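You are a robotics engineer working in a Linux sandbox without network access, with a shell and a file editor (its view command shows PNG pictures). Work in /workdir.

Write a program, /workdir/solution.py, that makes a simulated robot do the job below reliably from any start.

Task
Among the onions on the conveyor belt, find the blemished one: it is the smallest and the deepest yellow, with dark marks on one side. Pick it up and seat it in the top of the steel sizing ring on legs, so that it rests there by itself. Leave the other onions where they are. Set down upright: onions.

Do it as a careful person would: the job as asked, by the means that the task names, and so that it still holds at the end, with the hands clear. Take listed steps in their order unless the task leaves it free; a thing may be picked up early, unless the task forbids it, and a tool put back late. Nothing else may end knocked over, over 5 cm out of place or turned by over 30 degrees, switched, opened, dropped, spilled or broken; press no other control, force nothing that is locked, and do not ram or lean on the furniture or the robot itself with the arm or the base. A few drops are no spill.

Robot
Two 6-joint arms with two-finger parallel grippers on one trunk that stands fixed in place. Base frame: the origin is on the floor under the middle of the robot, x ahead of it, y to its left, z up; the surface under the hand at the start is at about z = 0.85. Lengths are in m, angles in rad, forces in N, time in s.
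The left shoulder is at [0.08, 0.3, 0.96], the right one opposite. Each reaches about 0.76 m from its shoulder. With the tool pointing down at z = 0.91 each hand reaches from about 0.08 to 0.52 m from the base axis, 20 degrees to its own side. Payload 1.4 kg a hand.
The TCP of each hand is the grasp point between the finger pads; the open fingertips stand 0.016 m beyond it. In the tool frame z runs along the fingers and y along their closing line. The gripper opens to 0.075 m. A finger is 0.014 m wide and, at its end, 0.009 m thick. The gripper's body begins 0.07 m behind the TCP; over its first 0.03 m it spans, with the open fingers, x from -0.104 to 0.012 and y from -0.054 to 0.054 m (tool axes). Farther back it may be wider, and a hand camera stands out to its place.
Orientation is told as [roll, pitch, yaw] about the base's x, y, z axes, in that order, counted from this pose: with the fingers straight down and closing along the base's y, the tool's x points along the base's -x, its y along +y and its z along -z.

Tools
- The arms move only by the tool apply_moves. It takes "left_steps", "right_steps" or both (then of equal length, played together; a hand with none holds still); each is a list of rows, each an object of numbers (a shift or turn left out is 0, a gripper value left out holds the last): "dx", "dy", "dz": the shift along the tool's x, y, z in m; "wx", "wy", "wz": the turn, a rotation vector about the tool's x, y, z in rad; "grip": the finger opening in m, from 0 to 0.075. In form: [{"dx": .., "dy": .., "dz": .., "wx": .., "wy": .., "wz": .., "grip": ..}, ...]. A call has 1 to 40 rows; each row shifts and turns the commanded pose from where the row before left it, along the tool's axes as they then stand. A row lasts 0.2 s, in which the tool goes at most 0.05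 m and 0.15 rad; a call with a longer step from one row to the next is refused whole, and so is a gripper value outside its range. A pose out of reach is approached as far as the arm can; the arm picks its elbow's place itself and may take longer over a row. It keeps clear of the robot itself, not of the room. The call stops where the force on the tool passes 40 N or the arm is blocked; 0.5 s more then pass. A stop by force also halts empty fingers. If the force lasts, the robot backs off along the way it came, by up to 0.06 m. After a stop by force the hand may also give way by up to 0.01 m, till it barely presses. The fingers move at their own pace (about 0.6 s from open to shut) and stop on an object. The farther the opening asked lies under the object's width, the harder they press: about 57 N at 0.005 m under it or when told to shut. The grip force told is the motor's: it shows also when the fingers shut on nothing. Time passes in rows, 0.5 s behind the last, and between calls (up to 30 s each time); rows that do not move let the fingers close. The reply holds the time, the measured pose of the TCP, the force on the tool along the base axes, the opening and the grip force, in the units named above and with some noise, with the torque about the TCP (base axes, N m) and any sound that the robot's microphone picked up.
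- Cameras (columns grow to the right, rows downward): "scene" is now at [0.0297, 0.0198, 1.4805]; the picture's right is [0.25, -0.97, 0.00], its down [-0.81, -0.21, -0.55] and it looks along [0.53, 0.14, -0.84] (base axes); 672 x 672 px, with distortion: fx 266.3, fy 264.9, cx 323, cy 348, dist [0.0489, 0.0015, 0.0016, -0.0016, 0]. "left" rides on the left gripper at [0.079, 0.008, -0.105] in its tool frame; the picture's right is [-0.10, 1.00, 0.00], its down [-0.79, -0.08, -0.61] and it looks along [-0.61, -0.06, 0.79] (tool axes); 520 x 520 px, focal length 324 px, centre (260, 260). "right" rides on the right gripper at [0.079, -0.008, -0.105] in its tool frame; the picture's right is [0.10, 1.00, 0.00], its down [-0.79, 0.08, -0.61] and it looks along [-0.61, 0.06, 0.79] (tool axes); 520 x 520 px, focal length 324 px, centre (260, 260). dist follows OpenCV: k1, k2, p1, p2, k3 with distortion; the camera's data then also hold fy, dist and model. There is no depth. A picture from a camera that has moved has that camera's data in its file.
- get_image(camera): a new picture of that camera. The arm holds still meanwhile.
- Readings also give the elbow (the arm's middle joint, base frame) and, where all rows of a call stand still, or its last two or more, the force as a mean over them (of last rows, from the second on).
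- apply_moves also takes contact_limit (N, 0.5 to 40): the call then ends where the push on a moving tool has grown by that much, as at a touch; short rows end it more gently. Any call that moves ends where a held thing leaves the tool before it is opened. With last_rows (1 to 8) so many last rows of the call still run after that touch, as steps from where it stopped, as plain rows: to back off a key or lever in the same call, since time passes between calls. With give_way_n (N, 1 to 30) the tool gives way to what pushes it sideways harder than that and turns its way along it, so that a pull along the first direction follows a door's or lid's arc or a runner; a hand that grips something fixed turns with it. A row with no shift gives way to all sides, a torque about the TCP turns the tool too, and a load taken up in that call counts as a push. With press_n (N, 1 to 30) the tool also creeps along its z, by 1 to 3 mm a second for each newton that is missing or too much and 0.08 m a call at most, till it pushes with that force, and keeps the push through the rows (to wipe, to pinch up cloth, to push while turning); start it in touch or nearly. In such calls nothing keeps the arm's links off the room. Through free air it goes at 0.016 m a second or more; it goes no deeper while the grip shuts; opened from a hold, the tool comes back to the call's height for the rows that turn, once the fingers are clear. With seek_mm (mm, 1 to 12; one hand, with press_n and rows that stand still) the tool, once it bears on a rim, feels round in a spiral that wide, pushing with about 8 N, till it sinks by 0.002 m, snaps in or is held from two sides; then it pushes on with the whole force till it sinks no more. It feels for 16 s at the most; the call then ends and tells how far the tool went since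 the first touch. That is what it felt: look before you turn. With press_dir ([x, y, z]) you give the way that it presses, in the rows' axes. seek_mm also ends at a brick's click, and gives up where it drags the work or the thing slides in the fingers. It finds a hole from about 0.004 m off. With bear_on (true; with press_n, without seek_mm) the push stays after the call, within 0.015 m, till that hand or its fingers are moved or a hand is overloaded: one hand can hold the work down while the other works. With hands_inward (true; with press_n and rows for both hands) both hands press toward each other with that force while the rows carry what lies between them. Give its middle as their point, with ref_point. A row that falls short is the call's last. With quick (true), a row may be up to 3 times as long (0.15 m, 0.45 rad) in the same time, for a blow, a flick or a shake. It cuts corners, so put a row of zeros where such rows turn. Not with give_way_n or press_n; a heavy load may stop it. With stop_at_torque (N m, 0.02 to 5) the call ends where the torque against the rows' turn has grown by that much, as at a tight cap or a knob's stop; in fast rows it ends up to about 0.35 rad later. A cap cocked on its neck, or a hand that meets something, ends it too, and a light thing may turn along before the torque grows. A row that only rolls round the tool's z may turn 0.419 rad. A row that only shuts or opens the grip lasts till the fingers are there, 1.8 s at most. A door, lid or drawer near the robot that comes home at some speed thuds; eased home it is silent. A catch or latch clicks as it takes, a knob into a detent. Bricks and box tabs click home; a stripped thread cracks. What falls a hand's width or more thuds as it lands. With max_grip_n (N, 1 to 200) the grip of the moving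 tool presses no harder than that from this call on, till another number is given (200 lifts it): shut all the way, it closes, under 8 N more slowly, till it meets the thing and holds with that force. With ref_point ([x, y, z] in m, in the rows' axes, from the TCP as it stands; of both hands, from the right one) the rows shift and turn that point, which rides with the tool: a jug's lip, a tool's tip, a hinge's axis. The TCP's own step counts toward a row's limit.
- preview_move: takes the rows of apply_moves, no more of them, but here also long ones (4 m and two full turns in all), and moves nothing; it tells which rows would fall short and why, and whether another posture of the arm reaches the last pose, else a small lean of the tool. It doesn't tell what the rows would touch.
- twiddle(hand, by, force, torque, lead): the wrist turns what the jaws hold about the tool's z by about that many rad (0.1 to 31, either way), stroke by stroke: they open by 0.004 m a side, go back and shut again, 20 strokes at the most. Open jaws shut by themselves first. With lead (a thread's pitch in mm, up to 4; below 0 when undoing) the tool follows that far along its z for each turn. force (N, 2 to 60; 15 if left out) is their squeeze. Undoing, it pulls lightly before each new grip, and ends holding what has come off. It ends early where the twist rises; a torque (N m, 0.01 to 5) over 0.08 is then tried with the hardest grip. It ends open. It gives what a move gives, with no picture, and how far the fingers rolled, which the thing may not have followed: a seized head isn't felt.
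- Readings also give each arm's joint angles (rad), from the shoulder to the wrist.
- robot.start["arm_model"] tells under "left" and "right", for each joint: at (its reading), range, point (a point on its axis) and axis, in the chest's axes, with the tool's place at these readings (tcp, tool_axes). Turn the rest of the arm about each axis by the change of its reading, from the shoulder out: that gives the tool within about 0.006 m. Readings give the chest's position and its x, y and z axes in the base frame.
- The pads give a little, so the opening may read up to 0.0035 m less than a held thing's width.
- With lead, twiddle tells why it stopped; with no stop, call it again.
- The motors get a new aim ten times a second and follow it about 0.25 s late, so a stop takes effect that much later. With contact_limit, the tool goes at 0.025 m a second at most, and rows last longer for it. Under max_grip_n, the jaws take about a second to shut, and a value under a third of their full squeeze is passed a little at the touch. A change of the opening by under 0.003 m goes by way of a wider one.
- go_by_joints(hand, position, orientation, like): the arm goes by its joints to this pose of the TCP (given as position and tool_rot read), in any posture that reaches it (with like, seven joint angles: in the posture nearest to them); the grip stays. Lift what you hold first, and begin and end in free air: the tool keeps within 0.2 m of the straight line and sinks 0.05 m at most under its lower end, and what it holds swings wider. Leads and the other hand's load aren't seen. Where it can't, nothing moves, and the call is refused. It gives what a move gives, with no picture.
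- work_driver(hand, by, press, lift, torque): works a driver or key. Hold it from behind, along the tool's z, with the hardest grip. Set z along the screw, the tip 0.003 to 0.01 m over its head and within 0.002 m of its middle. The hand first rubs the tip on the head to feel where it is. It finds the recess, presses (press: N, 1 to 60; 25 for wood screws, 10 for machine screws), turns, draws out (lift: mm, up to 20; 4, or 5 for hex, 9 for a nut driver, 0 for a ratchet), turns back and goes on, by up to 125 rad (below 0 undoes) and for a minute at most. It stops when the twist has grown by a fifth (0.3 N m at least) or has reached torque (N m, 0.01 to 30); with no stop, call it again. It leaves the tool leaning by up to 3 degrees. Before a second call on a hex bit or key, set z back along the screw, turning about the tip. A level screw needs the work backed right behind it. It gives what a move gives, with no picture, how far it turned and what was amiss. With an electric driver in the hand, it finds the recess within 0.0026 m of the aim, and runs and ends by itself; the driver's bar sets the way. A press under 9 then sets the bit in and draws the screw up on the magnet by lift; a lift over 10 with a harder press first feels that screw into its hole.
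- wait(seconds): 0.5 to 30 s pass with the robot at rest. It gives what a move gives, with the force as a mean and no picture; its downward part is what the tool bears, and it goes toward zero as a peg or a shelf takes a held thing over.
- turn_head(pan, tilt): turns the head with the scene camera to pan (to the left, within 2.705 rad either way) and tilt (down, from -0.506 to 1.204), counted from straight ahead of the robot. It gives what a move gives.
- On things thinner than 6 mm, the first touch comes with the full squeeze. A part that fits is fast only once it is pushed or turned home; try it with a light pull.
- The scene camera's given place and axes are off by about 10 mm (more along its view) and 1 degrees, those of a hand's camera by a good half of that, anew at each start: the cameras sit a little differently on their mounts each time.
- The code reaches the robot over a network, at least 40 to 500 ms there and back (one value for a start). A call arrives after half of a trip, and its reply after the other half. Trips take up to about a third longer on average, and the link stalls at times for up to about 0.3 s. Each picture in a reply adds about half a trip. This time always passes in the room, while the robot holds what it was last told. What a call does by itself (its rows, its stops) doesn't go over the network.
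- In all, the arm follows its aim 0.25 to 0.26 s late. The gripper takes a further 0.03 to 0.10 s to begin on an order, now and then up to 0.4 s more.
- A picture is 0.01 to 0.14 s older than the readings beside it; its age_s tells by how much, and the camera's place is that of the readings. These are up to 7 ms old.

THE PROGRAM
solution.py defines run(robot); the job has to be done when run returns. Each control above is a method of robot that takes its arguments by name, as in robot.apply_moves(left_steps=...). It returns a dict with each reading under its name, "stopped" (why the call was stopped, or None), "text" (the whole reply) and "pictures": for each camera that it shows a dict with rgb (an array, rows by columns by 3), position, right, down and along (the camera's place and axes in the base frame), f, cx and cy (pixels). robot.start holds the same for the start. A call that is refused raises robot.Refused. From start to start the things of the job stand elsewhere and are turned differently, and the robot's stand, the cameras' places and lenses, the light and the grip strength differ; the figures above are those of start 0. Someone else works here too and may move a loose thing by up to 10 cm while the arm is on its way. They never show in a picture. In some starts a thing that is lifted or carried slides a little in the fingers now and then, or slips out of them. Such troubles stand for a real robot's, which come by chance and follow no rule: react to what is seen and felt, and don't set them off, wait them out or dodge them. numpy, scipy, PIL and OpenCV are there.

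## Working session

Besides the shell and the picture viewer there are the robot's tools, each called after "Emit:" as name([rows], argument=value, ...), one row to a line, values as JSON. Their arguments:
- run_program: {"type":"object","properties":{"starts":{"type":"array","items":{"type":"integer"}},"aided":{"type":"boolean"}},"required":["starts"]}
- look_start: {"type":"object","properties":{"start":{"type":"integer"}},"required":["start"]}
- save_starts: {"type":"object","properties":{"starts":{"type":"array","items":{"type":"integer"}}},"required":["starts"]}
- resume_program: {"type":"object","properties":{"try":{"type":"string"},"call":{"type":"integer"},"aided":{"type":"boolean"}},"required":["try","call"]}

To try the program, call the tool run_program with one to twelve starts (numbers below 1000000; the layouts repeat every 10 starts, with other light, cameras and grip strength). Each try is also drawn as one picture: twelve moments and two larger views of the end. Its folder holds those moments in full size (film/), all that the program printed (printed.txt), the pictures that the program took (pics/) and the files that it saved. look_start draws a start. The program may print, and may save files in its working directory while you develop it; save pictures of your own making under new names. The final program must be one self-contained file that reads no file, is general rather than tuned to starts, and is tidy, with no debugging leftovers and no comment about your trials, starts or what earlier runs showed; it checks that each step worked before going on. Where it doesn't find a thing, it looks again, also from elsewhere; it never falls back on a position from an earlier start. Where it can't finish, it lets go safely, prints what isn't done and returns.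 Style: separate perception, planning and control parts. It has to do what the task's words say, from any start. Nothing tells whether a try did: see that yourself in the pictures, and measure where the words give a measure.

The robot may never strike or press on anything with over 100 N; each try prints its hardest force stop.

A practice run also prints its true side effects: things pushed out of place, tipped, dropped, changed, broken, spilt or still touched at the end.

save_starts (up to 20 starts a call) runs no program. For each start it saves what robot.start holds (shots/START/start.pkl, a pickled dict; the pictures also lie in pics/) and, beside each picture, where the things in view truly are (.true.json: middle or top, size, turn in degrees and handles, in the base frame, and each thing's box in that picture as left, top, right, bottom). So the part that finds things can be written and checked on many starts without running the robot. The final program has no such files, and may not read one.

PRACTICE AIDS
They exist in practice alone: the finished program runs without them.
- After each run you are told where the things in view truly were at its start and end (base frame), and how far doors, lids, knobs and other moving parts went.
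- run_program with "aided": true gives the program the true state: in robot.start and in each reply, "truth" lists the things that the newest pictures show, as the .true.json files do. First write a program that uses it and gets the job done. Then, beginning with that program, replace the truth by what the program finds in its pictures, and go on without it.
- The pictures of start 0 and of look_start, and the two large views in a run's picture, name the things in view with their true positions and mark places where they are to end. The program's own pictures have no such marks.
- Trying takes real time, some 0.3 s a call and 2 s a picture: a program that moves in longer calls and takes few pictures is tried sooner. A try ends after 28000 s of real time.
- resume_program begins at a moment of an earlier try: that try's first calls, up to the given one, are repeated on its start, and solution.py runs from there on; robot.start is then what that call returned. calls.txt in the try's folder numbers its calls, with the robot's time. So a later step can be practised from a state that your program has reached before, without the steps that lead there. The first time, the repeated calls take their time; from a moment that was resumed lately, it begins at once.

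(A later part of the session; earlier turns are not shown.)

View /workdir/pics/a.png

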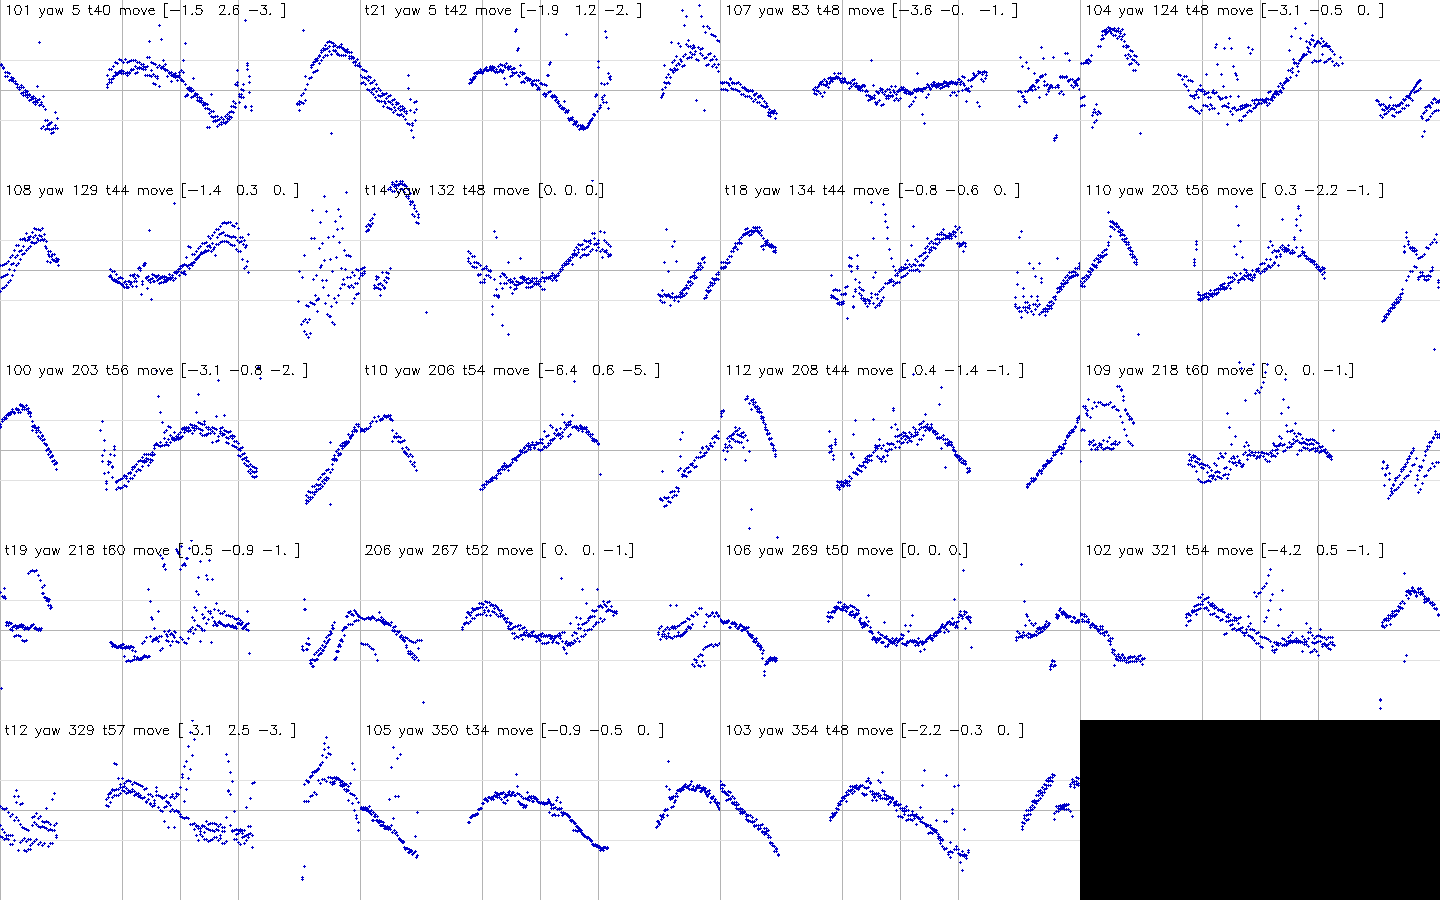

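```bash
cd /workdir/dev; ls; cat mk.sh; wc -l p*.py; cat p0_head.py p1_perc.py
```

```text
base.py
c_ev.py
c_ev2.py
c_get.py
col.pkl
col.py
e1.py
e2.py
fing.py
fing2.py
fing3.py
gap.pkl
gap2.pkl
hy.py
lib.py
mk.sh
old
ov.py
p0_head.py
p1_perc.py
p2_plan.py
p3_ctrl.py
p9_dev.py
p9_fault.py
reach.py
sm.py
t_cap.py
t_chk.py
t_cov.py
t_draw.py
t_feat.py
t_gap.py
t_gap2.py
t_gap3.py
t_hand.py
t_joint.py
t_low.py
t_low2.py
t_low3.py
t_low4.py
t_on.py
t_plan.py
t_rec.py
t_rec2.py
t_ring.py
t_rs.py
t_scene.py
t_sl.py
t_x.py
t_y.py
x_joint.py
x_servo.py
cd /workdir/dev; cat p0_head.py p1_perc.py p2_plan.py p3_ctrl.py p9_dev.py > ../solution.py
   93 p0_head.py
  405 p1_perc.py
  216 p2_plan.py
  398 p3_ctrl.py
   28 p9_dev.py
   26 p9_fault.py
 1166 total
"""Find the blemished onion on the belt and seat it, upright, in the sizing ring.

The head camera surveys the belt, a planner picks the hand and its attitude, and
the hand's own camera guides the grasp and the seating.  Lengths are in m,
angles in rad, and places in the base frame unless said otherwise.
"""
from copy import copy
from dataclasses import dataclass, replace

import cv2
import numpy as np
from scipy.spatial.transform import Rotation

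# The things of the job.
BELT_Z = 0.85
ONION_RADIUS = 0.0318           # of the blemished onion's outline
RING_RADIUS = 0.0308            # to the middle of the wire
RING_WIRE = 0.003               # radius of the wire
RING_Z = BELT_Z + 0.071
RING_FOOT = 0.066               # how far out the legs stand
SEAT_HEIGHT = 0.018             # of the seated onion's middle over the wire's

# The gripper, in its tool frame.
OPEN = 0.075
FINGER_OUTLINE = np.array([     # as the hand camera sees it; y counts from the pad
    [-0.0420, 0.0000, -0.0355], [-0.0270, 0.0000, -0.0137], [-0.0200, 0.0000, -0.0030],
    [-0.0113, 0.0000, 0.0062], [-0.0058, 0.0000, 0.0133], [0.0047, 0.0000, 0.0148],
    [0.0060, 0.0015, 0.0148], [0.0060, 0.0030, 0.0126], [0.0060, 0.0049, 0.0010],
    [0.0060, 0.0069, -0.0114], [0.0060, 0.0090, -0.0174], [0.0060, 0.0140, -0.0295],
    [0.0060, 0.0260, -0.0570], [-0.0300, 0.0260, -0.0700], [-0.0600, 0.0000, -0.0600]])
FINGER_TIP = 6                  # row of the outline's apex

UP = np.array([0.0, 0.0, 1.0])
TOOL_DOWN = np.diag([-1.0, 1.0, -1.0])


class Setback(Exception):
    """A step did not work out; the message says which."""


# ---------------------------------------------------------------- geometry

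def unit(v):
    return v / np.linalg.norm(v, axis=-1, keepdims=True)


def rotation(vector):
    return cv2.Rodrigues(np.asarray(vector, float))[0]


def rotation_vector(matrix):
    return Rotation.from_matrix(matrix).as_rotvec()


def ahead(heading):
    return np.array([np.cos(heading), np.sin(heading), 0.0])


def attitude(heading, tilt):
    """Tool axes with the fingers leaning by tilt from straight down toward heading."""
    return rotation([0, 0, heading]) @ rotation([0, -tilt, 0]) @ TOOL_DOWN


def tool_pose(reading, side):
    axes = Rotation.from_euler("xyz", reading[side + "_tool_rot"]).as_matrix() @ TOOL_DOWN
    return np.array(reading[side + "_position"], float), axes


def circle(count):
    angles = np.arange(count) * 2 * np.pi / count
    return np.c_[np.cos(angles), np.sin(angles)]


def grid(xs, ys, zs):
    return np.stack(np.meshgrid(xs, ys, zs, indexing="ij"), -1).reshape(-1, 3)


def span(reach, step):
    count = int(round(reach / step))
    return np.arange(-count, count + 1) * step


def robust_solve(design, values, weights, scale, prior=None):
    """Linear least squares that drops outliers; returns the solution and the residuals."""
    damping = np.diag(np.full(design.shape[1], 1e-6) if prior is None else prior)
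    residuals = values - np.median(values[weights > 0])
    for width in scale * np.array([6.0, 4.0, 3.0, 2.0, 1.5, 1.0, 1.0]):
        weighted = design.T * (weights / (1 + (residuals / width) ** 2) ** 2)
        solution = np.linalg.solve(weighted @ design + damping, weighted @ values)
        residuals = values - design @ solution
    return solution, residuals


# -------------------------------------------------------------- perception

@dataclass
class Onion:
    centre: np.ndarray
    radius: float
    depth_of_yellow: float
    support: float              # share of the outline that the picture bears out


@dataclass
class Ring:
    centre: np.ndarray
    normal: np.ndarray
    support: float


@dataclass
class Scene:
    target: np.ndarray          # middle of the blemished onion
    others: list
    ring: np.ndarray

    def shifted(self, way):
        others = [replace(onion, centre=onion.centre + way) for onion in self.others]
        return Scene(self.target + way, others, self.ring + way)


class View:
    """A picture with its camera; things are measured by sampling it at points in space."""

    def __init__(self, picture):
        self.position = np.array(picture["position"], float)
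        self.axes = Rotation.from_matrix(
            np.array([picture["right"], picture["down"], picture["along"]]).T).as_matrix()
        self.focal = np.array([picture["f"], picture.get("fy", picture["f"])])
        self.middle = np.array([picture["cx"], picture["cy"]]) - 0.5
        self.distortion = picture.get("dist", np.zeros(5))
        self.rgb = cv2.GaussianBlur(np.asarray(picture["rgb"], np.float32), (0, 0), 0.7)
        self.grey = self.rgb.mean(axis=2)
        self.yellow = self.rgb[..., :2].mean(axis=2) - self.rgb[..., 2]
        level = np.log(self.grey + 30)
        self.tone = np.dstack([100 * level, 1.5 * self.yellow * 100 / (self.grey + 30)])
        self.clear = np.ones(self.grey.shape, np.float32)

    def project(self, points):
        local = (points - self.position) @ self.axes
        x, y = np.moveaxis(local[..., :2] / np.maximum(local[..., 2:], 1e-3), -1, 0)
        k1, k2, p1, p2, k3 = self.distortion
        r2 = x * x + y * y
        gain = 1 + r2 * (k1 + r2 * (k2 + r2 * k3))
        pixels = np.stack([x * gain + 2 * p1 * x * y + p2 * (r2 + 2 * x * x),
                           y * gain + 2 * p2 * x * y + p1 * (r2 + 2 * y * y)], -1)
        return np.where(r2[..., None] < 6, pixels * self.focal + self.middle, -99.0)

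    def sample(self, points, *images):
        """Each image's values at the points (an array of rows by columns by 3); 0 outside."""
        pixels = self.project(points).astype(np.float32)
        return [cv2.remap(image, pixels, None, cv2.INTER_LINEAR) for image in images]

    def hide(self, outline, margin=3):
        """Marks what lies within an outline in space as hidden."""
        polygon = [np.int32(np.round(self.project(outline)))]
        cv2.fillPoly(self.clear, polygon, 0)
        cv2.polylines(self.clear, polygon, True, 0, 2 * margin)

    def hide_ball(self, centre, radius, margin=3):
        self.hide(centre + radius * self.across(centre, 32), margin)

    def pixel_size(self, point):
        return np.linalg.norm(point - self.position) / self.focal[0]

    def across(self, centres, count):
        """Unit vectors all round each centre, square to the line of sight."""
        sight = unit(centres - self.position)
        first = unit(np.cross(self.axes[:, 1], sight))
        return circle(count) @ np.stack([first, np.cross(sight, first)], -2)

    def contrast(self, image, points, outward, gap, scale):
        """How well (-1 to 1) each outline has a higher value inside than outside."""
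        inside, seen_inside = self.sample(points - gap * outward, image, self.clear)
        outside, seen_outside = self.sample(points + gap * outward, image, self.clear)
        seen = (seen_inside * seen_outside) > 0.99
        step = inside - outside
        votes = seen * step / (np.abs(step) + scale)
        return votes.sum(axis=1) / np.maximum(seen.sum(axis=1), 0.7 * seen.shape[1])

    def falls(self, image, points, outward, reach):
        """The fall in value per pixel along outward, within reach of each point.

        Returns the offsets, the falls (points by offsets; their size alone if the
        image has several channels) and which points are in sight.
        """
        pitch = 0.5 * self.pixel_size(points.mean(axis=0))
        offsets = span(reach + 2 * pitch, pitch)
        profile, seen = self.sample(points[:, None] + offsets[:, None] * outward[:, None],
                                    image, self.clear)
        seen = seen > 0.99
        fall = profile[:, :-2] - profile[:, 2:]
        if fall.ndim == 3:
            fall = np.linalg.norm(fall, axis=2)
        return offsets[1:-1], fall * (seen[:, :-2] & seen[:, 2:]), seen[:, len(offsets) // 2]


def pick_edges(offsets, falls, merit):
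    """Per point, offset and height (0 for none) of the crest with most merit(offset, height)."""
    before, top, after = falls[:, :-2], falls[:, 1:-1], falls[:, 2:]
    crests = top * ((top >= np.maximum(before, after)) & (np.minimum(before, after) > 0))
    best = np.arange(len(falls)), merit(offsets[1:-1], crests).argmax(axis=1)
    fraction = 0.5 * (after - before) / np.maximum(2 * top - before - after, 1e-6)
    pitch = offsets[1] - offsets[0]
    return offsets[1:-1][best[1]] + np.clip(fraction[best], -1, 1) * pitch, crests[best]


def peaks(places, scores, least, apart, most):
    """The best places that score at least so much and lie apart from one another."""
    found = []
    scores = scores.copy()
    while scores.max() >= least and len(found) < most:
        found.append(places[scores.argmax()])
        scores[np.linalg.norm(places - found[-1], axis=1) < apart] = -np.inf
    return found


def onion_scores(view, centres, radius, gap):
    scores = []
    for part in np.array_split(centres, 1 + len(centres) // 20000):
        outward = view.across(part, 24)
        scores.append(view.contrast(view.yellow, part[:, None] + radius * outward,
                                    outward, gap, 12.0))
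    return np.concatenate(scores)


def trace_onion(view, centre, radius):
    """Fits a round outline near the guess, at the guess's range; an Onion or None."""
    count = 90
    design = np.c_[circle(count), np.ones(count)]
    tolerance = max(0.0015, view.pixel_size(centre))
    for voting in (True, True, False, False):
        outward = view.across(centre, count)
        offsets, falls, seen = view.falls(view.tone, centre + radius * outward, outward, 0.015)
        falls = cv2.morphologyEx(falls, cv2.MORPH_TOPHAT, np.ones((1, 13)))   # drops shading
        if voting:
            pitch = offsets[1] - offsets[0]
            votes = cv2.dilate(falls / (falls + 4), np.ones((1, 1 + 2 * int(0.001 / pitch))))
            changes = grid(span(0.006, 0.001), span(0.006, 0.001), span(0.005, 0.001))
            columns = np.round((changes @ design.T - offsets[0]) / pitch).astype(int)
            change = changes[votes[np.arange(count), columns].sum(axis=1).argmax()]
        else:
            found, heights = pick_edges(
                offsets, falls, lambda offset, height: height * np.exp(-(offset / tolerance) ** 2 / 3))
            weights = heights ** 2 / (heights ** 2 + 4) * (np.abs(found) < 2.5 * tolerance)
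            if weights.sum() < 0.2 * count:
                return None
            change, residuals = robust_solve(design, found, weights, 2 * tolerance)
        centre = centre + (design[:, :2] @ change[:2]) @ outward * 2 / count
        radius += change[2]
    support = weights @ (np.abs(residuals) < tolerance) / max(seen.sum(), 0.6 * count)
    return Onion(centre, radius, depth_of_yellow(view, centre, radius), support)


def depth_of_yellow(view, centre, radius):
    """How far the skin's green lies above its blue, less any leaning to red.

    It goes by the skin's darker part, which the light does not wash out.
    """
    shares = np.sqrt(np.linspace(0.02, 0.8, 12))[:, None, None]
    colours, seen = view.sample(centre + radius * shares * view.across(centre, 40),
                                view.rgb, view.clear)
    colours = colours[seen > 0.99]
    if not len(colours):
        return 0.0
    colours = colours[colours.max(axis=1) <= np.quantile(colours.max(axis=1), 0.35)]
    return float(np.median(np.log(colours + 5.0) @ [-0.75, 1.75, -1.0]))


def lies_on_belt(view, onion):
    """Whether the thing stands out from a dark ground on most sides."""
    outward = view.across(onion.centre, 48)
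    (skin, ground), = view.sample(
        onion.centre + onion.radius * np.array([0.6 * outward, 1.35 * outward]), view.grey)
    return np.mean(ground < 0.55 * np.median(skin)) > 0.45


def survey_onions(view):
    """All onions that the head camera shows on the belt."""
    places = grid(np.arange(0.33, 0.92, 0.005), span(0.85, 0.005), [BELT_Z + 0.034])
    yellow, = view.sample(places.reshape(-1, len(span(0.85, 0.005)), 3), view.yellow)
    places = places[yellow.ravel() > 10]
    if not len(places):
        return []
    onions = []
    for guess in peaks(places, onion_scores(view, places, 0.034, 0.007), 0.33, 0.05, 24):
        onion = trace_onion(view, guess, 0.034)
        if onion and onion.support > 0.4 and lies_on_belt(view, onion):
            sight = onion.centre - view.position
            stretch = (view.position[2] - BELT_Z) / (onion.radius - sight[2])
            onion.centre, onion.radius = view.position + stretch * sight, stretch * onion.radius
            if 0.026 < onion.radius < 0.045:
                onions.append(onion)
    return onions


def ring_outline(view, centres, normal, count):
    """Points on the middle of the wire, and the way outward from them in the picture."""
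    first = unit(np.cross([0.0, 1.0, 0.0], normal))
    spokes = circle(count) @ np.array([first, np.cross(normal, first)])
    points = centres[..., None, :] + RING_RADIUS * spokes
    outward = unit(np.cross(np.cross(normal, spokes), points - view.position))
    facing = np.sign((centres - view.position) @ normal)
    return points, outward * facing[..., None, None]


def ring_scores(view, centres, gap):
    """How well each place shows a wire that is brighter than what is on both its sides."""
    brightness = np.log(view.grey + 10)
    scores = []
    for part in np.array_split(centres, 1 + len(centres) // 20000):
        points, outward = ring_outline(view, part, UP, 24)
        scores.append(np.minimum(*(view.contrast(brightness, points + gap * way, way, gap, 0.3)
                                   for way in (outward, -outward))))
    return np.concatenate(scores)


def survey_ring(view, onions=()):
    """The middle of the ring as the head camera shows it, or None; it skips the given onions."""
    for onion in onions:
        view.hide_ball(onion.centre, onion.radius, margin=1)
    places = grid(np.arange(0.33, 0.85, 0.003), span(0.6, 0.003), [RING_Z])
    found = peaks(places, ring_scores(view, places, 0.004), 0.35, 0.05, 1)
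    if not found:
        return None
    places = found[0] + grid(span(0.004, 0.0005), span(0.004, 0.0005), [0.0])
    return places[ring_scores(view, places, 0.004).argmax()]


def shows_seated(view, ring):
    """Whether the head camera shows an onion in place of the empty ring that stood near there."""
    places = ring + grid(span(0.048, 0.004), span(0.048, 0.004), [SEAT_HEIGHT])
    guess = places[onion_scores(view, places, ONION_RADIUS, 0.007).argmax()]
    onion = trace_onion(view, guess, ONION_RADIUS)
    return onion is not None and onion.support > 0.5 and survey_ring(view) is None


def trace_ring(view, centre):
    """Fits the ring's outline near the guess: a Ring or None.

    It goes by the outer edge and by the lit part of the inner one.  The steel is
    brighter or warmer than the belt.
    """
    count = 96
    normal = UP
    steel = view.grey + 2 * view.yellow
    for reach in (0.004, 0.003, 0.002, 0.0015, 0.0015):
        points, outward = ring_outline(view, centre, normal, count)
        lit = outward @ normal < -0.5
        points, outward = np.r_[points, points[lit]], np.r_[outward, -outward[lit]]
        offsets, falls, seen = view.falls(steel, points + RING_WIRE * outward, outward, reach)
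        found, heights = pick_edges(offsets, falls, lambda offset, height: (height > 4) * (1 + offset))
        weights = np.clip((heights - 3.0) / 8.0, 0, 1)
        if weights.sum() < 0.2 * count:
            return None
        design = np.c_[outward, np.cross(points - centre, outward)[:, :2]]
        change, residuals = robust_solve(design, found, weights, 0.0008,
                                         prior=[1e-4, 1e-4, 1e-4, 2e-4, 2e-4])
        centre = centre + change[:3]
        normal = rotation([*change[3:], 0.0]) @ normal
    support = np.sum((weights > 0) & (np.abs(residuals) < 0.0007)) / max(seen.sum(), 0.6 * count)
    return Ring(centre, normal, support)


def finger_outlines(opening):
    return [(FINGER_OUTLINE + [0, opening / 2, 0]) * [1, way, 1] for way in (-1, 1)]


class HandCamera:
    """Turns a hand's pictures into views whose camera is placed truly to the fingers."""

    def __init__(self, start, side):
        position, axes = tool_pose(start, side)
        view = View(start["pictures"][side])
        self.turn = axes.T @ view.axes
        self.given_place = axes.T @ (view.position - position)
        self.place = self.given_place

    def tool(self, picture):
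        """The tool's pose as it was read with the picture."""
        view = View(picture)
        axes = view.axes @ self.turn.T
        return view.position - axes @ self.given_place, axes

    def view(self, picture, opening):
        position, axes = self.tool(picture)
        view = View(picture)
        view.position = position + axes @ self.place
        for outline in finger_outlines(opening):
            view.hide(position + outline @ axes.T)
        return view

    def calibrate(self, pictures, opening):
        """Finds the camera's place on the hand from the fingers' outlines in the pictures."""
        views = [View(picture) for picture in pictures]
        for view in views:
            view.axes = self.turn
        for reach in (45, 6):
            projector, pull, quality = np.zeros((3, 3)), np.zeros(3), 1.0
            for view in views:
                view.position = self.place
            for outline in finger_outlines(opening):
                pixels = views[0].project(outline)
                shift, score = self._match(views, pixels[2:12], reach)
                tip = (pixels[FINGER_TIP] + shift - views[0].middle) / views[0].focal
                ray = unit(self.turn @ [*tip, 1.0])
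                off_ray = np.eye(3) - np.outer(ray, ray)
                projector += off_ray
                pull += off_ray @ outline[FINGER_TIP]
                quality = min(quality, score)
            self.place = np.linalg.solve(projector, pull)
        if quality < 0.35 or np.linalg.norm(self.place - self.given_place) > 0.025:
            self.place = self.given_place
            return False
        return True

    @staticmethod
    def _match(views, polyline, reach):
        """The shift in pixels that lays a polyline on edges of all views, and its score."""
        scores = []
        for view in views:
            slope_x, slope_y = (cv2.Sobel(view.rgb, -1, *way) / 8 for way in ((1, 0), (0, 1)))
            for start, end in zip(polyline[:-1], polyline[1:]):
                along = unit(end - start)
                edge = np.linalg.norm(slope_x * along[1] - slope_y * along[0], axis=2)
                edge = np.float32(edge / (edge + 6))
                count = 1 + int(np.linalg.norm(end - start) / 2)
                for point in np.linspace(start, end, count, endpoint=False):
                    scores.append(cv2.getRectSubPix(edge, (2 * reach + 1,) * 2, tuple(point)))
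        fine = cv2.resize(np.mean(scores, axis=0), None, fx=5, fy=5, interpolation=cv2.INTER_CUBIC)
        _, score, _, place = cv2.minMaxLoc(fine)
        return (np.array(place) - 2) / 5 - reach, score


def places_near(view, guess, reach, step):
    """Places round the guess, finely spaced across the line of sight and coarsely along it."""
    sight = guess - view.position
    first = unit(np.cross(view.axes[:, 1], sight))
    frame = np.array([first, unit(np.cross(sight, first)), unit(sight)])
    depth = min(reach, 0.4 * np.linalg.norm(sight))
    return guess + grid(span(reach, step), span(reach, step), span(depth, 2.5 * step)) @ frame


def locate_onions(view, guess, reach):
    """The onions that a hand's view shows near the guess, the deepest yellow first.

    Each is ranged as if it had the blemished one's size.
    """
    places = places_near(view, guess, reach, 0.003)
    starts = peaks(places, onion_scores(view, places, ONION_RADIUS, 0.003), 0.15, 0.02, 8)
    traced = [trace_onion(view, place, ONION_RADIUS) for place in [guess, *starts]]
    onions = []
    for onion in sorted(filter(None, traced), key=lambda onion: -onion.support):
        sight = onion.centre - view.position
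        sine = onion.radius / np.hypot(onion.radius, np.linalg.norm(sight))
        onion.centre = view.position + unit(sight) * ONION_RADIUS / sine
        onion.radius = ONION_RADIUS
        apart = all(np.linalg.norm(unit(sight) - unit(other.centre - view.position)) > sine
                    for other in onions)
        if (apart and onion.support > 0.5 and onion.depth_of_yellow > 0.15
                and np.linalg.norm(onion.centre - guess) < 1.5 * reach):
            onions.append(onion)
    return sorted(onions, key=lambda onion: -onion.depth_of_yellow)


def recognise_target(view, scene):
    """Tells the target in a hand's view by its colour and by how its neighbours lie round it.

    Returns its middle, or None, and the onions near it that the scene lacks.
    """
    def is_among(onion, onions):
        return any(np.linalg.norm(onion.centre - other.centre) < 0.03 for other in onions)

    def neighbours(onions):
        return [onion for onion in onions if 0.055 < np.linalg.norm(onion.centre - scene.target) < 0.22]

    expected = neighbours(scene.others)
    for target in locate_onions(view, scene.target, 0.055):
        aligned = copy(view)
        aligned.position = view.position + scene.target - target.centre
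        seen = neighbours(survey_onions(aligned))
        plain = [onion for onion in seen if onion.support > 0.6]
        if (sum(is_among(onion, seen) for onion in expected) >= len(expected) // 2
                and all(onion.depth_of_yellow < target.depth_of_yellow - 0.01 for onion in plain)):
            return target.centre, [onion for onion in plain if not is_among(onion, scene.others)]
    return None, []


def locate_ring(view, guess, reach):
    """The ring as a hand's view shows it near the guess, or None."""
    places = places_near(view, guess, reach, 0.002)
    starts = peaks(places, ring_scores(view, places, 0.003), 0.15, 0.008, 5)
    rings = [ring for ring in (trace_ring(view, place) for place in [guess, *starts])
             if ring and ring.support > 0.5 and ring.normal[2] > 0.97
             and np.linalg.norm(ring.centre - guess) < 1.5 * reach]
    return max(rings, key=lambda ring: ring.support, default=None)
```

```bash
cd /workdir/dev; cat p2_plan.py; cat p9_dev.py p9_fault.py sm.py
```

```text
# ---------------------------------------------------------------- planning

CARRY_Z = BELT_Z + 0.14         # hand and load pass over everything on the belt
GRASP_POINT = np.array([0.0, 0.0, 0.006])       # the onion's middle, in the tool frame
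HAND_BOXES = np.array([         # the open hand in its tool frame: two corners each
    *[[[low_x, way * OPEN / 2, low_z], [high_x, way * (OPEN / 2 + thick), high_z]]
      for way in (-1, 1) for low_x, high_x, thick, low_z, high_z in (
          (-0.015, 0.007, 0.009, -0.012, 0.016), (-0.035, 0.008, 0.016, -0.035, -0.012),
          (-0.060, 0.010, 0.028, -0.070, -0.035))],
    [[-0.104, -0.066, -0.100], [0.012, 0.066, -0.070]],     # body
    [[-0.090, -0.045, -0.240], [0.000, 0.045, -0.100]],     # motor and wrist
    [[0.000, -0.015, -0.135], [0.075, 0.015, -0.108]],      # camera's stalk
    [[0.073, -0.020, -0.125], [0.097, 0.020, -0.101]]])     # camera


class Kinematics:
    """Turns an arm's joint angles into tool poses and back."""

    ELBOW = 2

    def __init__(self, start, side):
        model = start["arm_model"][side]
        used = [i for i, axis in enumerate(model["axis"]) if np.linalg.norm(axis) > 0.5]
        chest, origin = np.array(start["chest axes"]), np.array(start["chest position"])
        self.rest = np.array(model["at"])[used]
        self.limits = np.array(model["range"])[used]
        self.limits[self.ELBOW, 0] = 0.3
        self.points = np.array(model["point"])[used] @ chest + origin
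        self.axes = unit(np.array(model["axis"])[used] @ chest)
        self.tcp = np.array(model["tcp"]) @ chest + origin
        self.tool = Rotation.from_matrix((np.array(model["tool_axes"]) @ chest).T).as_matrix()

    def heading_to(self, place):
        return np.arctan2(place[1] - self.points[0, 1], place[0] - self.points[0, 0])

    def pose(self, angles):
        return self._forward(angles)[:2]

    def angles(self, position, axes):
        """The joint angles that bring the tool nearest to the pose."""
        angles = self.rest
        low, high = self.limits.T
        for _ in range(30):
            tcp, tool, jacobian = self._forward(angles)
            error = np.r_[position - tcp, 0.2 * rotation_vector(axes @ tool.T)]
            step = self._step(jacobian, error)
            stuck = (angles <= low) & (step < 0) | (angles >= high) & (step > 0)
            if stuck.any():
                step = self._step(jacobian * ~stuck, error)
            if np.abs(step).max() < 5e-5:
                break
            angles = np.clip(angles + step * min(1, 0.4 / np.abs(step).max()), low, high)
        return angles

    def levers(self, position, axes):
        """As columns, how the first three joints each shift the tool in this pose."""
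        return self._forward(self.angles(position, axes))[2][:3, :3]

    def strain(self, position, axes):
        """0 for an easy pose, up to 1 as the elbow straightens; infinite if out of reach."""
        angles = self.angles(position, axes)
        room = np.minimum(angles - self.limits[:, 0], self.limits[:, 1] - angles)
        if (room.min() < 0.05 or room[self.ELBOW] < 0.25
                or np.linalg.norm(self.pose(angles)[0] - position) > 0.001):
            return np.inf
        return np.exp((0.25 - room[self.ELBOW]) / 0.2)

    @staticmethod
    def _step(jacobian, error):
        return np.linalg.solve(jacobian.T @ jacobian + 1e-5 * np.eye(6), jacobian.T @ error)

    def _forward(self, angles):
        turn, shift, points, axes = np.eye(3), np.zeros(3), [], []
        for point, axis, change in zip(self.points, self.axes, angles - self.rest):
            points.append(turn @ point + shift)
            axes.append(turn @ axis)
            turn = turn @ rotation(axis * change)
            shift = points[-1] - turn @ point
        tcp = turn @ self.tcp + shift
        jacobian = np.c_[np.cross(axes, tcp - np.array(points)), 0.2 * np.array(axes)].T
        return tcp, turn @ self.tool, jacobian


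@dataclass
class Plan:
    side: str
    tilt: float                 # the same at belt and ring, so that the onion stays upright
    pick_heading: float
    place_heading: float
    cost: float


def choose_blemished(onions):
    """The onion that is clearly the deepest yellow, and small; None if there is no such."""
    if len(onions) < 2:
        return None
    best, *rest = sorted(onions, key=lambda onion: -onion.depth_of_yellow)
    stands_out = best.depth_of_yellow > rest[0].depth_of_yellow + 0.025
    small = best.radius < np.median([onion.radius for onion in rest]) + 0.0005
    return best if stands_out and small else None


def onion_balls(onions):
    """Obstacles, as rows of x, y, z and radius; the margin covers necks and roots."""
    return np.array([[*onion.centre, onion.radius + 0.003] for onion in onions]).reshape(-1, 4)


def ring_balls(centre):
    """The ring and the cone that its legs stand in, as obstacles."""
    return np.array([[*(centre[:2] + radius * spoke), z, 0.005] for spoke in circle(24)
                     for radius, z in np.linspace([RING_RADIUS, RING_Z], [RING_FOOT, BELT_Z], 5)])


def obstacles(scene):
    return np.r_[onion_balls(scene.others), ring_balls(scene.ring)]


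def way_back(heading, tilt):
    """The direction in which the hand leaves the grasp, and from which it comes."""
    return -attitude(heading, 0.55 * tilt)[:, 2]


def clearance(positions, axes, balls):
    """The least gap between the open hand at these places and the obstacles or the belt."""
    low, high = HAND_BOXES.min(axis=1), HAND_BOXES.max(axis=1)
    lowest = np.minimum(low * axes[2], high * axes[2]).sum(axis=1).min()
    local = ((balls[:, :3] - positions[:, None]) @ axes)[:, :, None]
    gaps = np.linalg.norm(local - np.clip(local, low, high), axis=-1) - balls[:, 3:]
    return min(gaps.min(initial=1.0), positions[:, 2].min() + lowest - BELT_Z + 0.008)


def best_heading(arm, centre, tilt, balls, leave):
    """The least cost of bringing the hand to an onion at centre, and the heading for it."""
    options = []
    for swing in span(np.radians(60), np.radians(5)):
        heading = arm.heading_to(centre) + swing
        axes, back = attitude(heading, tilt), leave(heading, tilt)
        rises = np.linspace(0, CARRY_Z - centre[2], 8)
        path = centre - axes @ GRASP_POINT + np.outer(rises / back[2], back)
        gap = clearance(path, axes, balls)
        if gap > -0.004:
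            options.append((np.exp(-gap / 0.008) + 0.15 * swing ** 2, heading, path, axes))
    best = np.inf, None
    for cost, heading, path, axes in sorted(options, key=lambda option: option[0]):
        if cost < best[0]:
            cost += arm.strain(path[0], axes)
        if cost < best[0] and arm.strain(path[-1], axes) < np.inf:
            best = cost, heading
    return best


def plan_seating(arm, tilt, scene):
    seat = scene.ring + SEAT_HEIGHT * UP
    return best_heading(arm, seat, tilt, onion_balls(scene.others), lambda *_: UP)


def make_plan(arms, scene):
    """The hand, tilt and headings with the most room at the belt and at the ring, or None."""
    balls = obstacles(scene)
    best = None
    for side, arm in arms.items():
        for tilt in np.radians(np.arange(30, 70, 2)):
            straight = attitude(arm.heading_to(scene.target), tilt)
            cost = (tilt - np.radians(40)) ** 2
            if arm.strain(scene.target - straight @ GRASP_POINT, straight) == np.inf:
                continue
            pick_cost, pick_heading = best_heading(arm, scene.target, tilt, balls, way_back)
            if cost + pick_cost < (best.cost if best else np.inf):
                place_cost, place_heading = plan_seating(arm, tilt, scene)
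                cost += pick_cost + place_cost
                if cost < (best.cost if best else np.inf):
                    best = Plan(side, tilt, pick_heading, place_heading, cost)
    return best


def plan_set_down(arm, near, tilt, scene):
    """A free spot on the belt, as close to near as may be, and the heading for it; or None."""
    balls = obstacles(scene)
    shifts = grid(span(0.04, 0.04), span(0.12, 0.04), [0.0])
    for spot in near + shifts[np.linalg.norm(shifts, axis=1).argsort()]:
        if np.all(np.linalg.norm(balls[:, :3] - spot, axis=1) > balls[:, 3] + ONION_RADIUS + 0.01):
            heading = best_heading(arm, spot, tilt, balls, way_back)[1]
            if heading is not None:
                return spot, heading
    return None


def onion_lookouts(arm, place):
    """Poses high over the belt from which the hand's camera has the place in mid-picture."""
    for heading in arm.heading_to(place) + np.array([0.0, 0.35, -0.35]):
        for short in np.arange(0.10, 0.4, 0.02):
            position = np.r_[place[:2], CARRY_Z] - short * ahead(heading)
            axes = attitude(heading, min(0.35 + 1.5 * short, 0.8))
            if arm.strain(position, axes) < 0.4:
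                yield position, axes
                break


def ring_lookouts(ring, heading, tilt):
    """Places to hold the onion at, so that the hand's camera sees the ring below it."""
    for short in 0.02 + 0.1 * (tilt - 0.7) + np.array([0.0, 0.04, -0.03]):
        yield np.r_[ring[:2], CARRY_Z + 0.01] - short * ahead(heading)


def waiting_pose(arm, tilt):
    """Over the belt, but out of the head camera's view of its middle."""
    position = np.array([0.52, 1.25 * arm.points[0, 1], CARRY_Z])
    return position, attitude(arm.heading_to(position), tilt)


def parking_pose(side):
    """Up and back, clear of the belt and of the head camera's view."""
    way = 1 if side == "left" else -1
    return np.array([0.28, way * 0.42, CARRY_Z + 0.02]), attitude(way * 0.5, 0.3)




# ---- development harness
import pickle, traceback
LOG=[];TR=[]
def trace(*a):
    t=' '.join(np.array2string(np.asarray(x),precision=1 if np.abs(x).max()>1.05 or len(x)==2 else 4,suppress_small=True) if isinstance(x,np.ndarray) else '%.3f'%x if isinstance(x,float) else str(x) for x in a)
    TR.append('[%d] %s'%(len(LOG)-1,t))
def show(p): return p and (p.side, np.round(np.degrees([p.tilt, p.pick_heading, p.place_heading])).tolist(), round(float(p.cost), 2))
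class Proxy:
    def __init__(s,r):
        s.r=r;s.start=r.start;s.Refused=r.Refused;LOG.append(('start',{},r.start))
    def __getattr__(s,n):
        f=getattr(s.r,n)
        def g(**k):
            x=f(**k);LOG.append((n,k,x))
            if x.get('stopped'): trace('STOP',x['stopped'])
            if 'truth' in x and 'pictures' in x and x['pictures']:
                b=[t for t in x['truth'] if t['name'].startswith('blem')]
                g=[t['centre'] for t in x['truth'] if 'ring' in t['name'] and 'centre' in t]
                if b: trace('      truth',b[0]['centre'],'yaw',b[0]['yaw'],'tilt',b[0]['tilt'],'ring',g,[t.get('tilt') for t in x['truth'] if 'ring' in t['name'] and 'centre' in t])
            return x
        return g
_run=run
def run(robot):
    try: _run(Proxy(robot))
    except Exception: print(traceback.format_exc()[-600:])
    pickle.dump(LOG,open('log.pkl','wb'));open('trace.txt','w').write('\n'.join(TR)+'\n')
# ---- fault injection (development only)
_run2=run
def run(robot):
    global survey_ring, choose_blemished, plan_seating
    TG=[(0.706,0.265),(0.6,0.136),(0.617,-0.008),(0.618,0.083),(0.583,0.166),(0.588,0.134),(0.671,0.081),(0.62,0.083),(0.531,0.12),(0.75,0.263)]
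    b=[t for t in robot.start['truth'] if t['name'].startswith('blem')][0]['centre']
    k=int(np.argmin(np.linalg.norm(np.array(TG)-b[:2],axis=1)))
    F=FAULTS.get(k,'')
    n={'r':0,'t':0,'d':0}
    sr,cb,ps,ss=survey_ring,choose_blemished,plan_seating,Job.sight_seat
    def sr2(v,on=()):
        r=sr(v,on);n['r']+=1
        return r+[0.02,-0.1,0] if n['r']==1 and 'r' in F else r
    def cb2(on):
        t=cb(on);n['t']+=1
        if n['t']==1 and 't' in F: t.centre=t.centre+[-0.06,0.08,0]
        return t
    def ps2(*a):
        return (np.inf,None) if 'u' in F and n['r']==2 else ps(*a)
    def ss2(s,axes):
        n['d']+=1
        if n['d']==1 and 'd' in F:
            s.hand.travel(s.hand.position+[-0.03,0.0,0.0],s.hand.axes);s.hand.grip(OPEN);s.hand.grip(0.0);trace('DROPPED')
        return ss(s,axes)
    survey_ring,choose_blemished,plan_seating,Job.sight_seat=sr2,cb2,ps2,ss2
    _run2(robot)
import sys,glob,pickle,re,numpy as np
for d in sorted(glob.glob('/workdir/runs/%s_*'%sys.argv[1]),key=lambda d:int(d.split('start')[1])):
    t=open(d+'/trace.txt').read()
    tr=re.findall(r'truth (\[.*?\]) yaw (\S+) tilt (\d+)',t)
    pl=re.findall(r"plan \('(\w+)', \[(.*?)\]",t)
    dn=[np.array(x.split(),float) for x in re.findall(r'down \[(.*)\]',t)]
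    print(d.split('_')[-1][5:],pl[-1][0][0],pl[-1][1].replace('.0',''),'tilts',''.join(x[2]+' ' for x in tr[-5:]),'|',' '.join('%.1f/%.1f'%(x[0],x[2]) for x in dn),'|','RG'*t.count('REGRIP'),' '.join(re.findall(r'\[\d+\] (?:SETBACK|STOP).*',t))[:300],open(d+'/printed.txt').read().strip().split('\n')[-1][:4])
```

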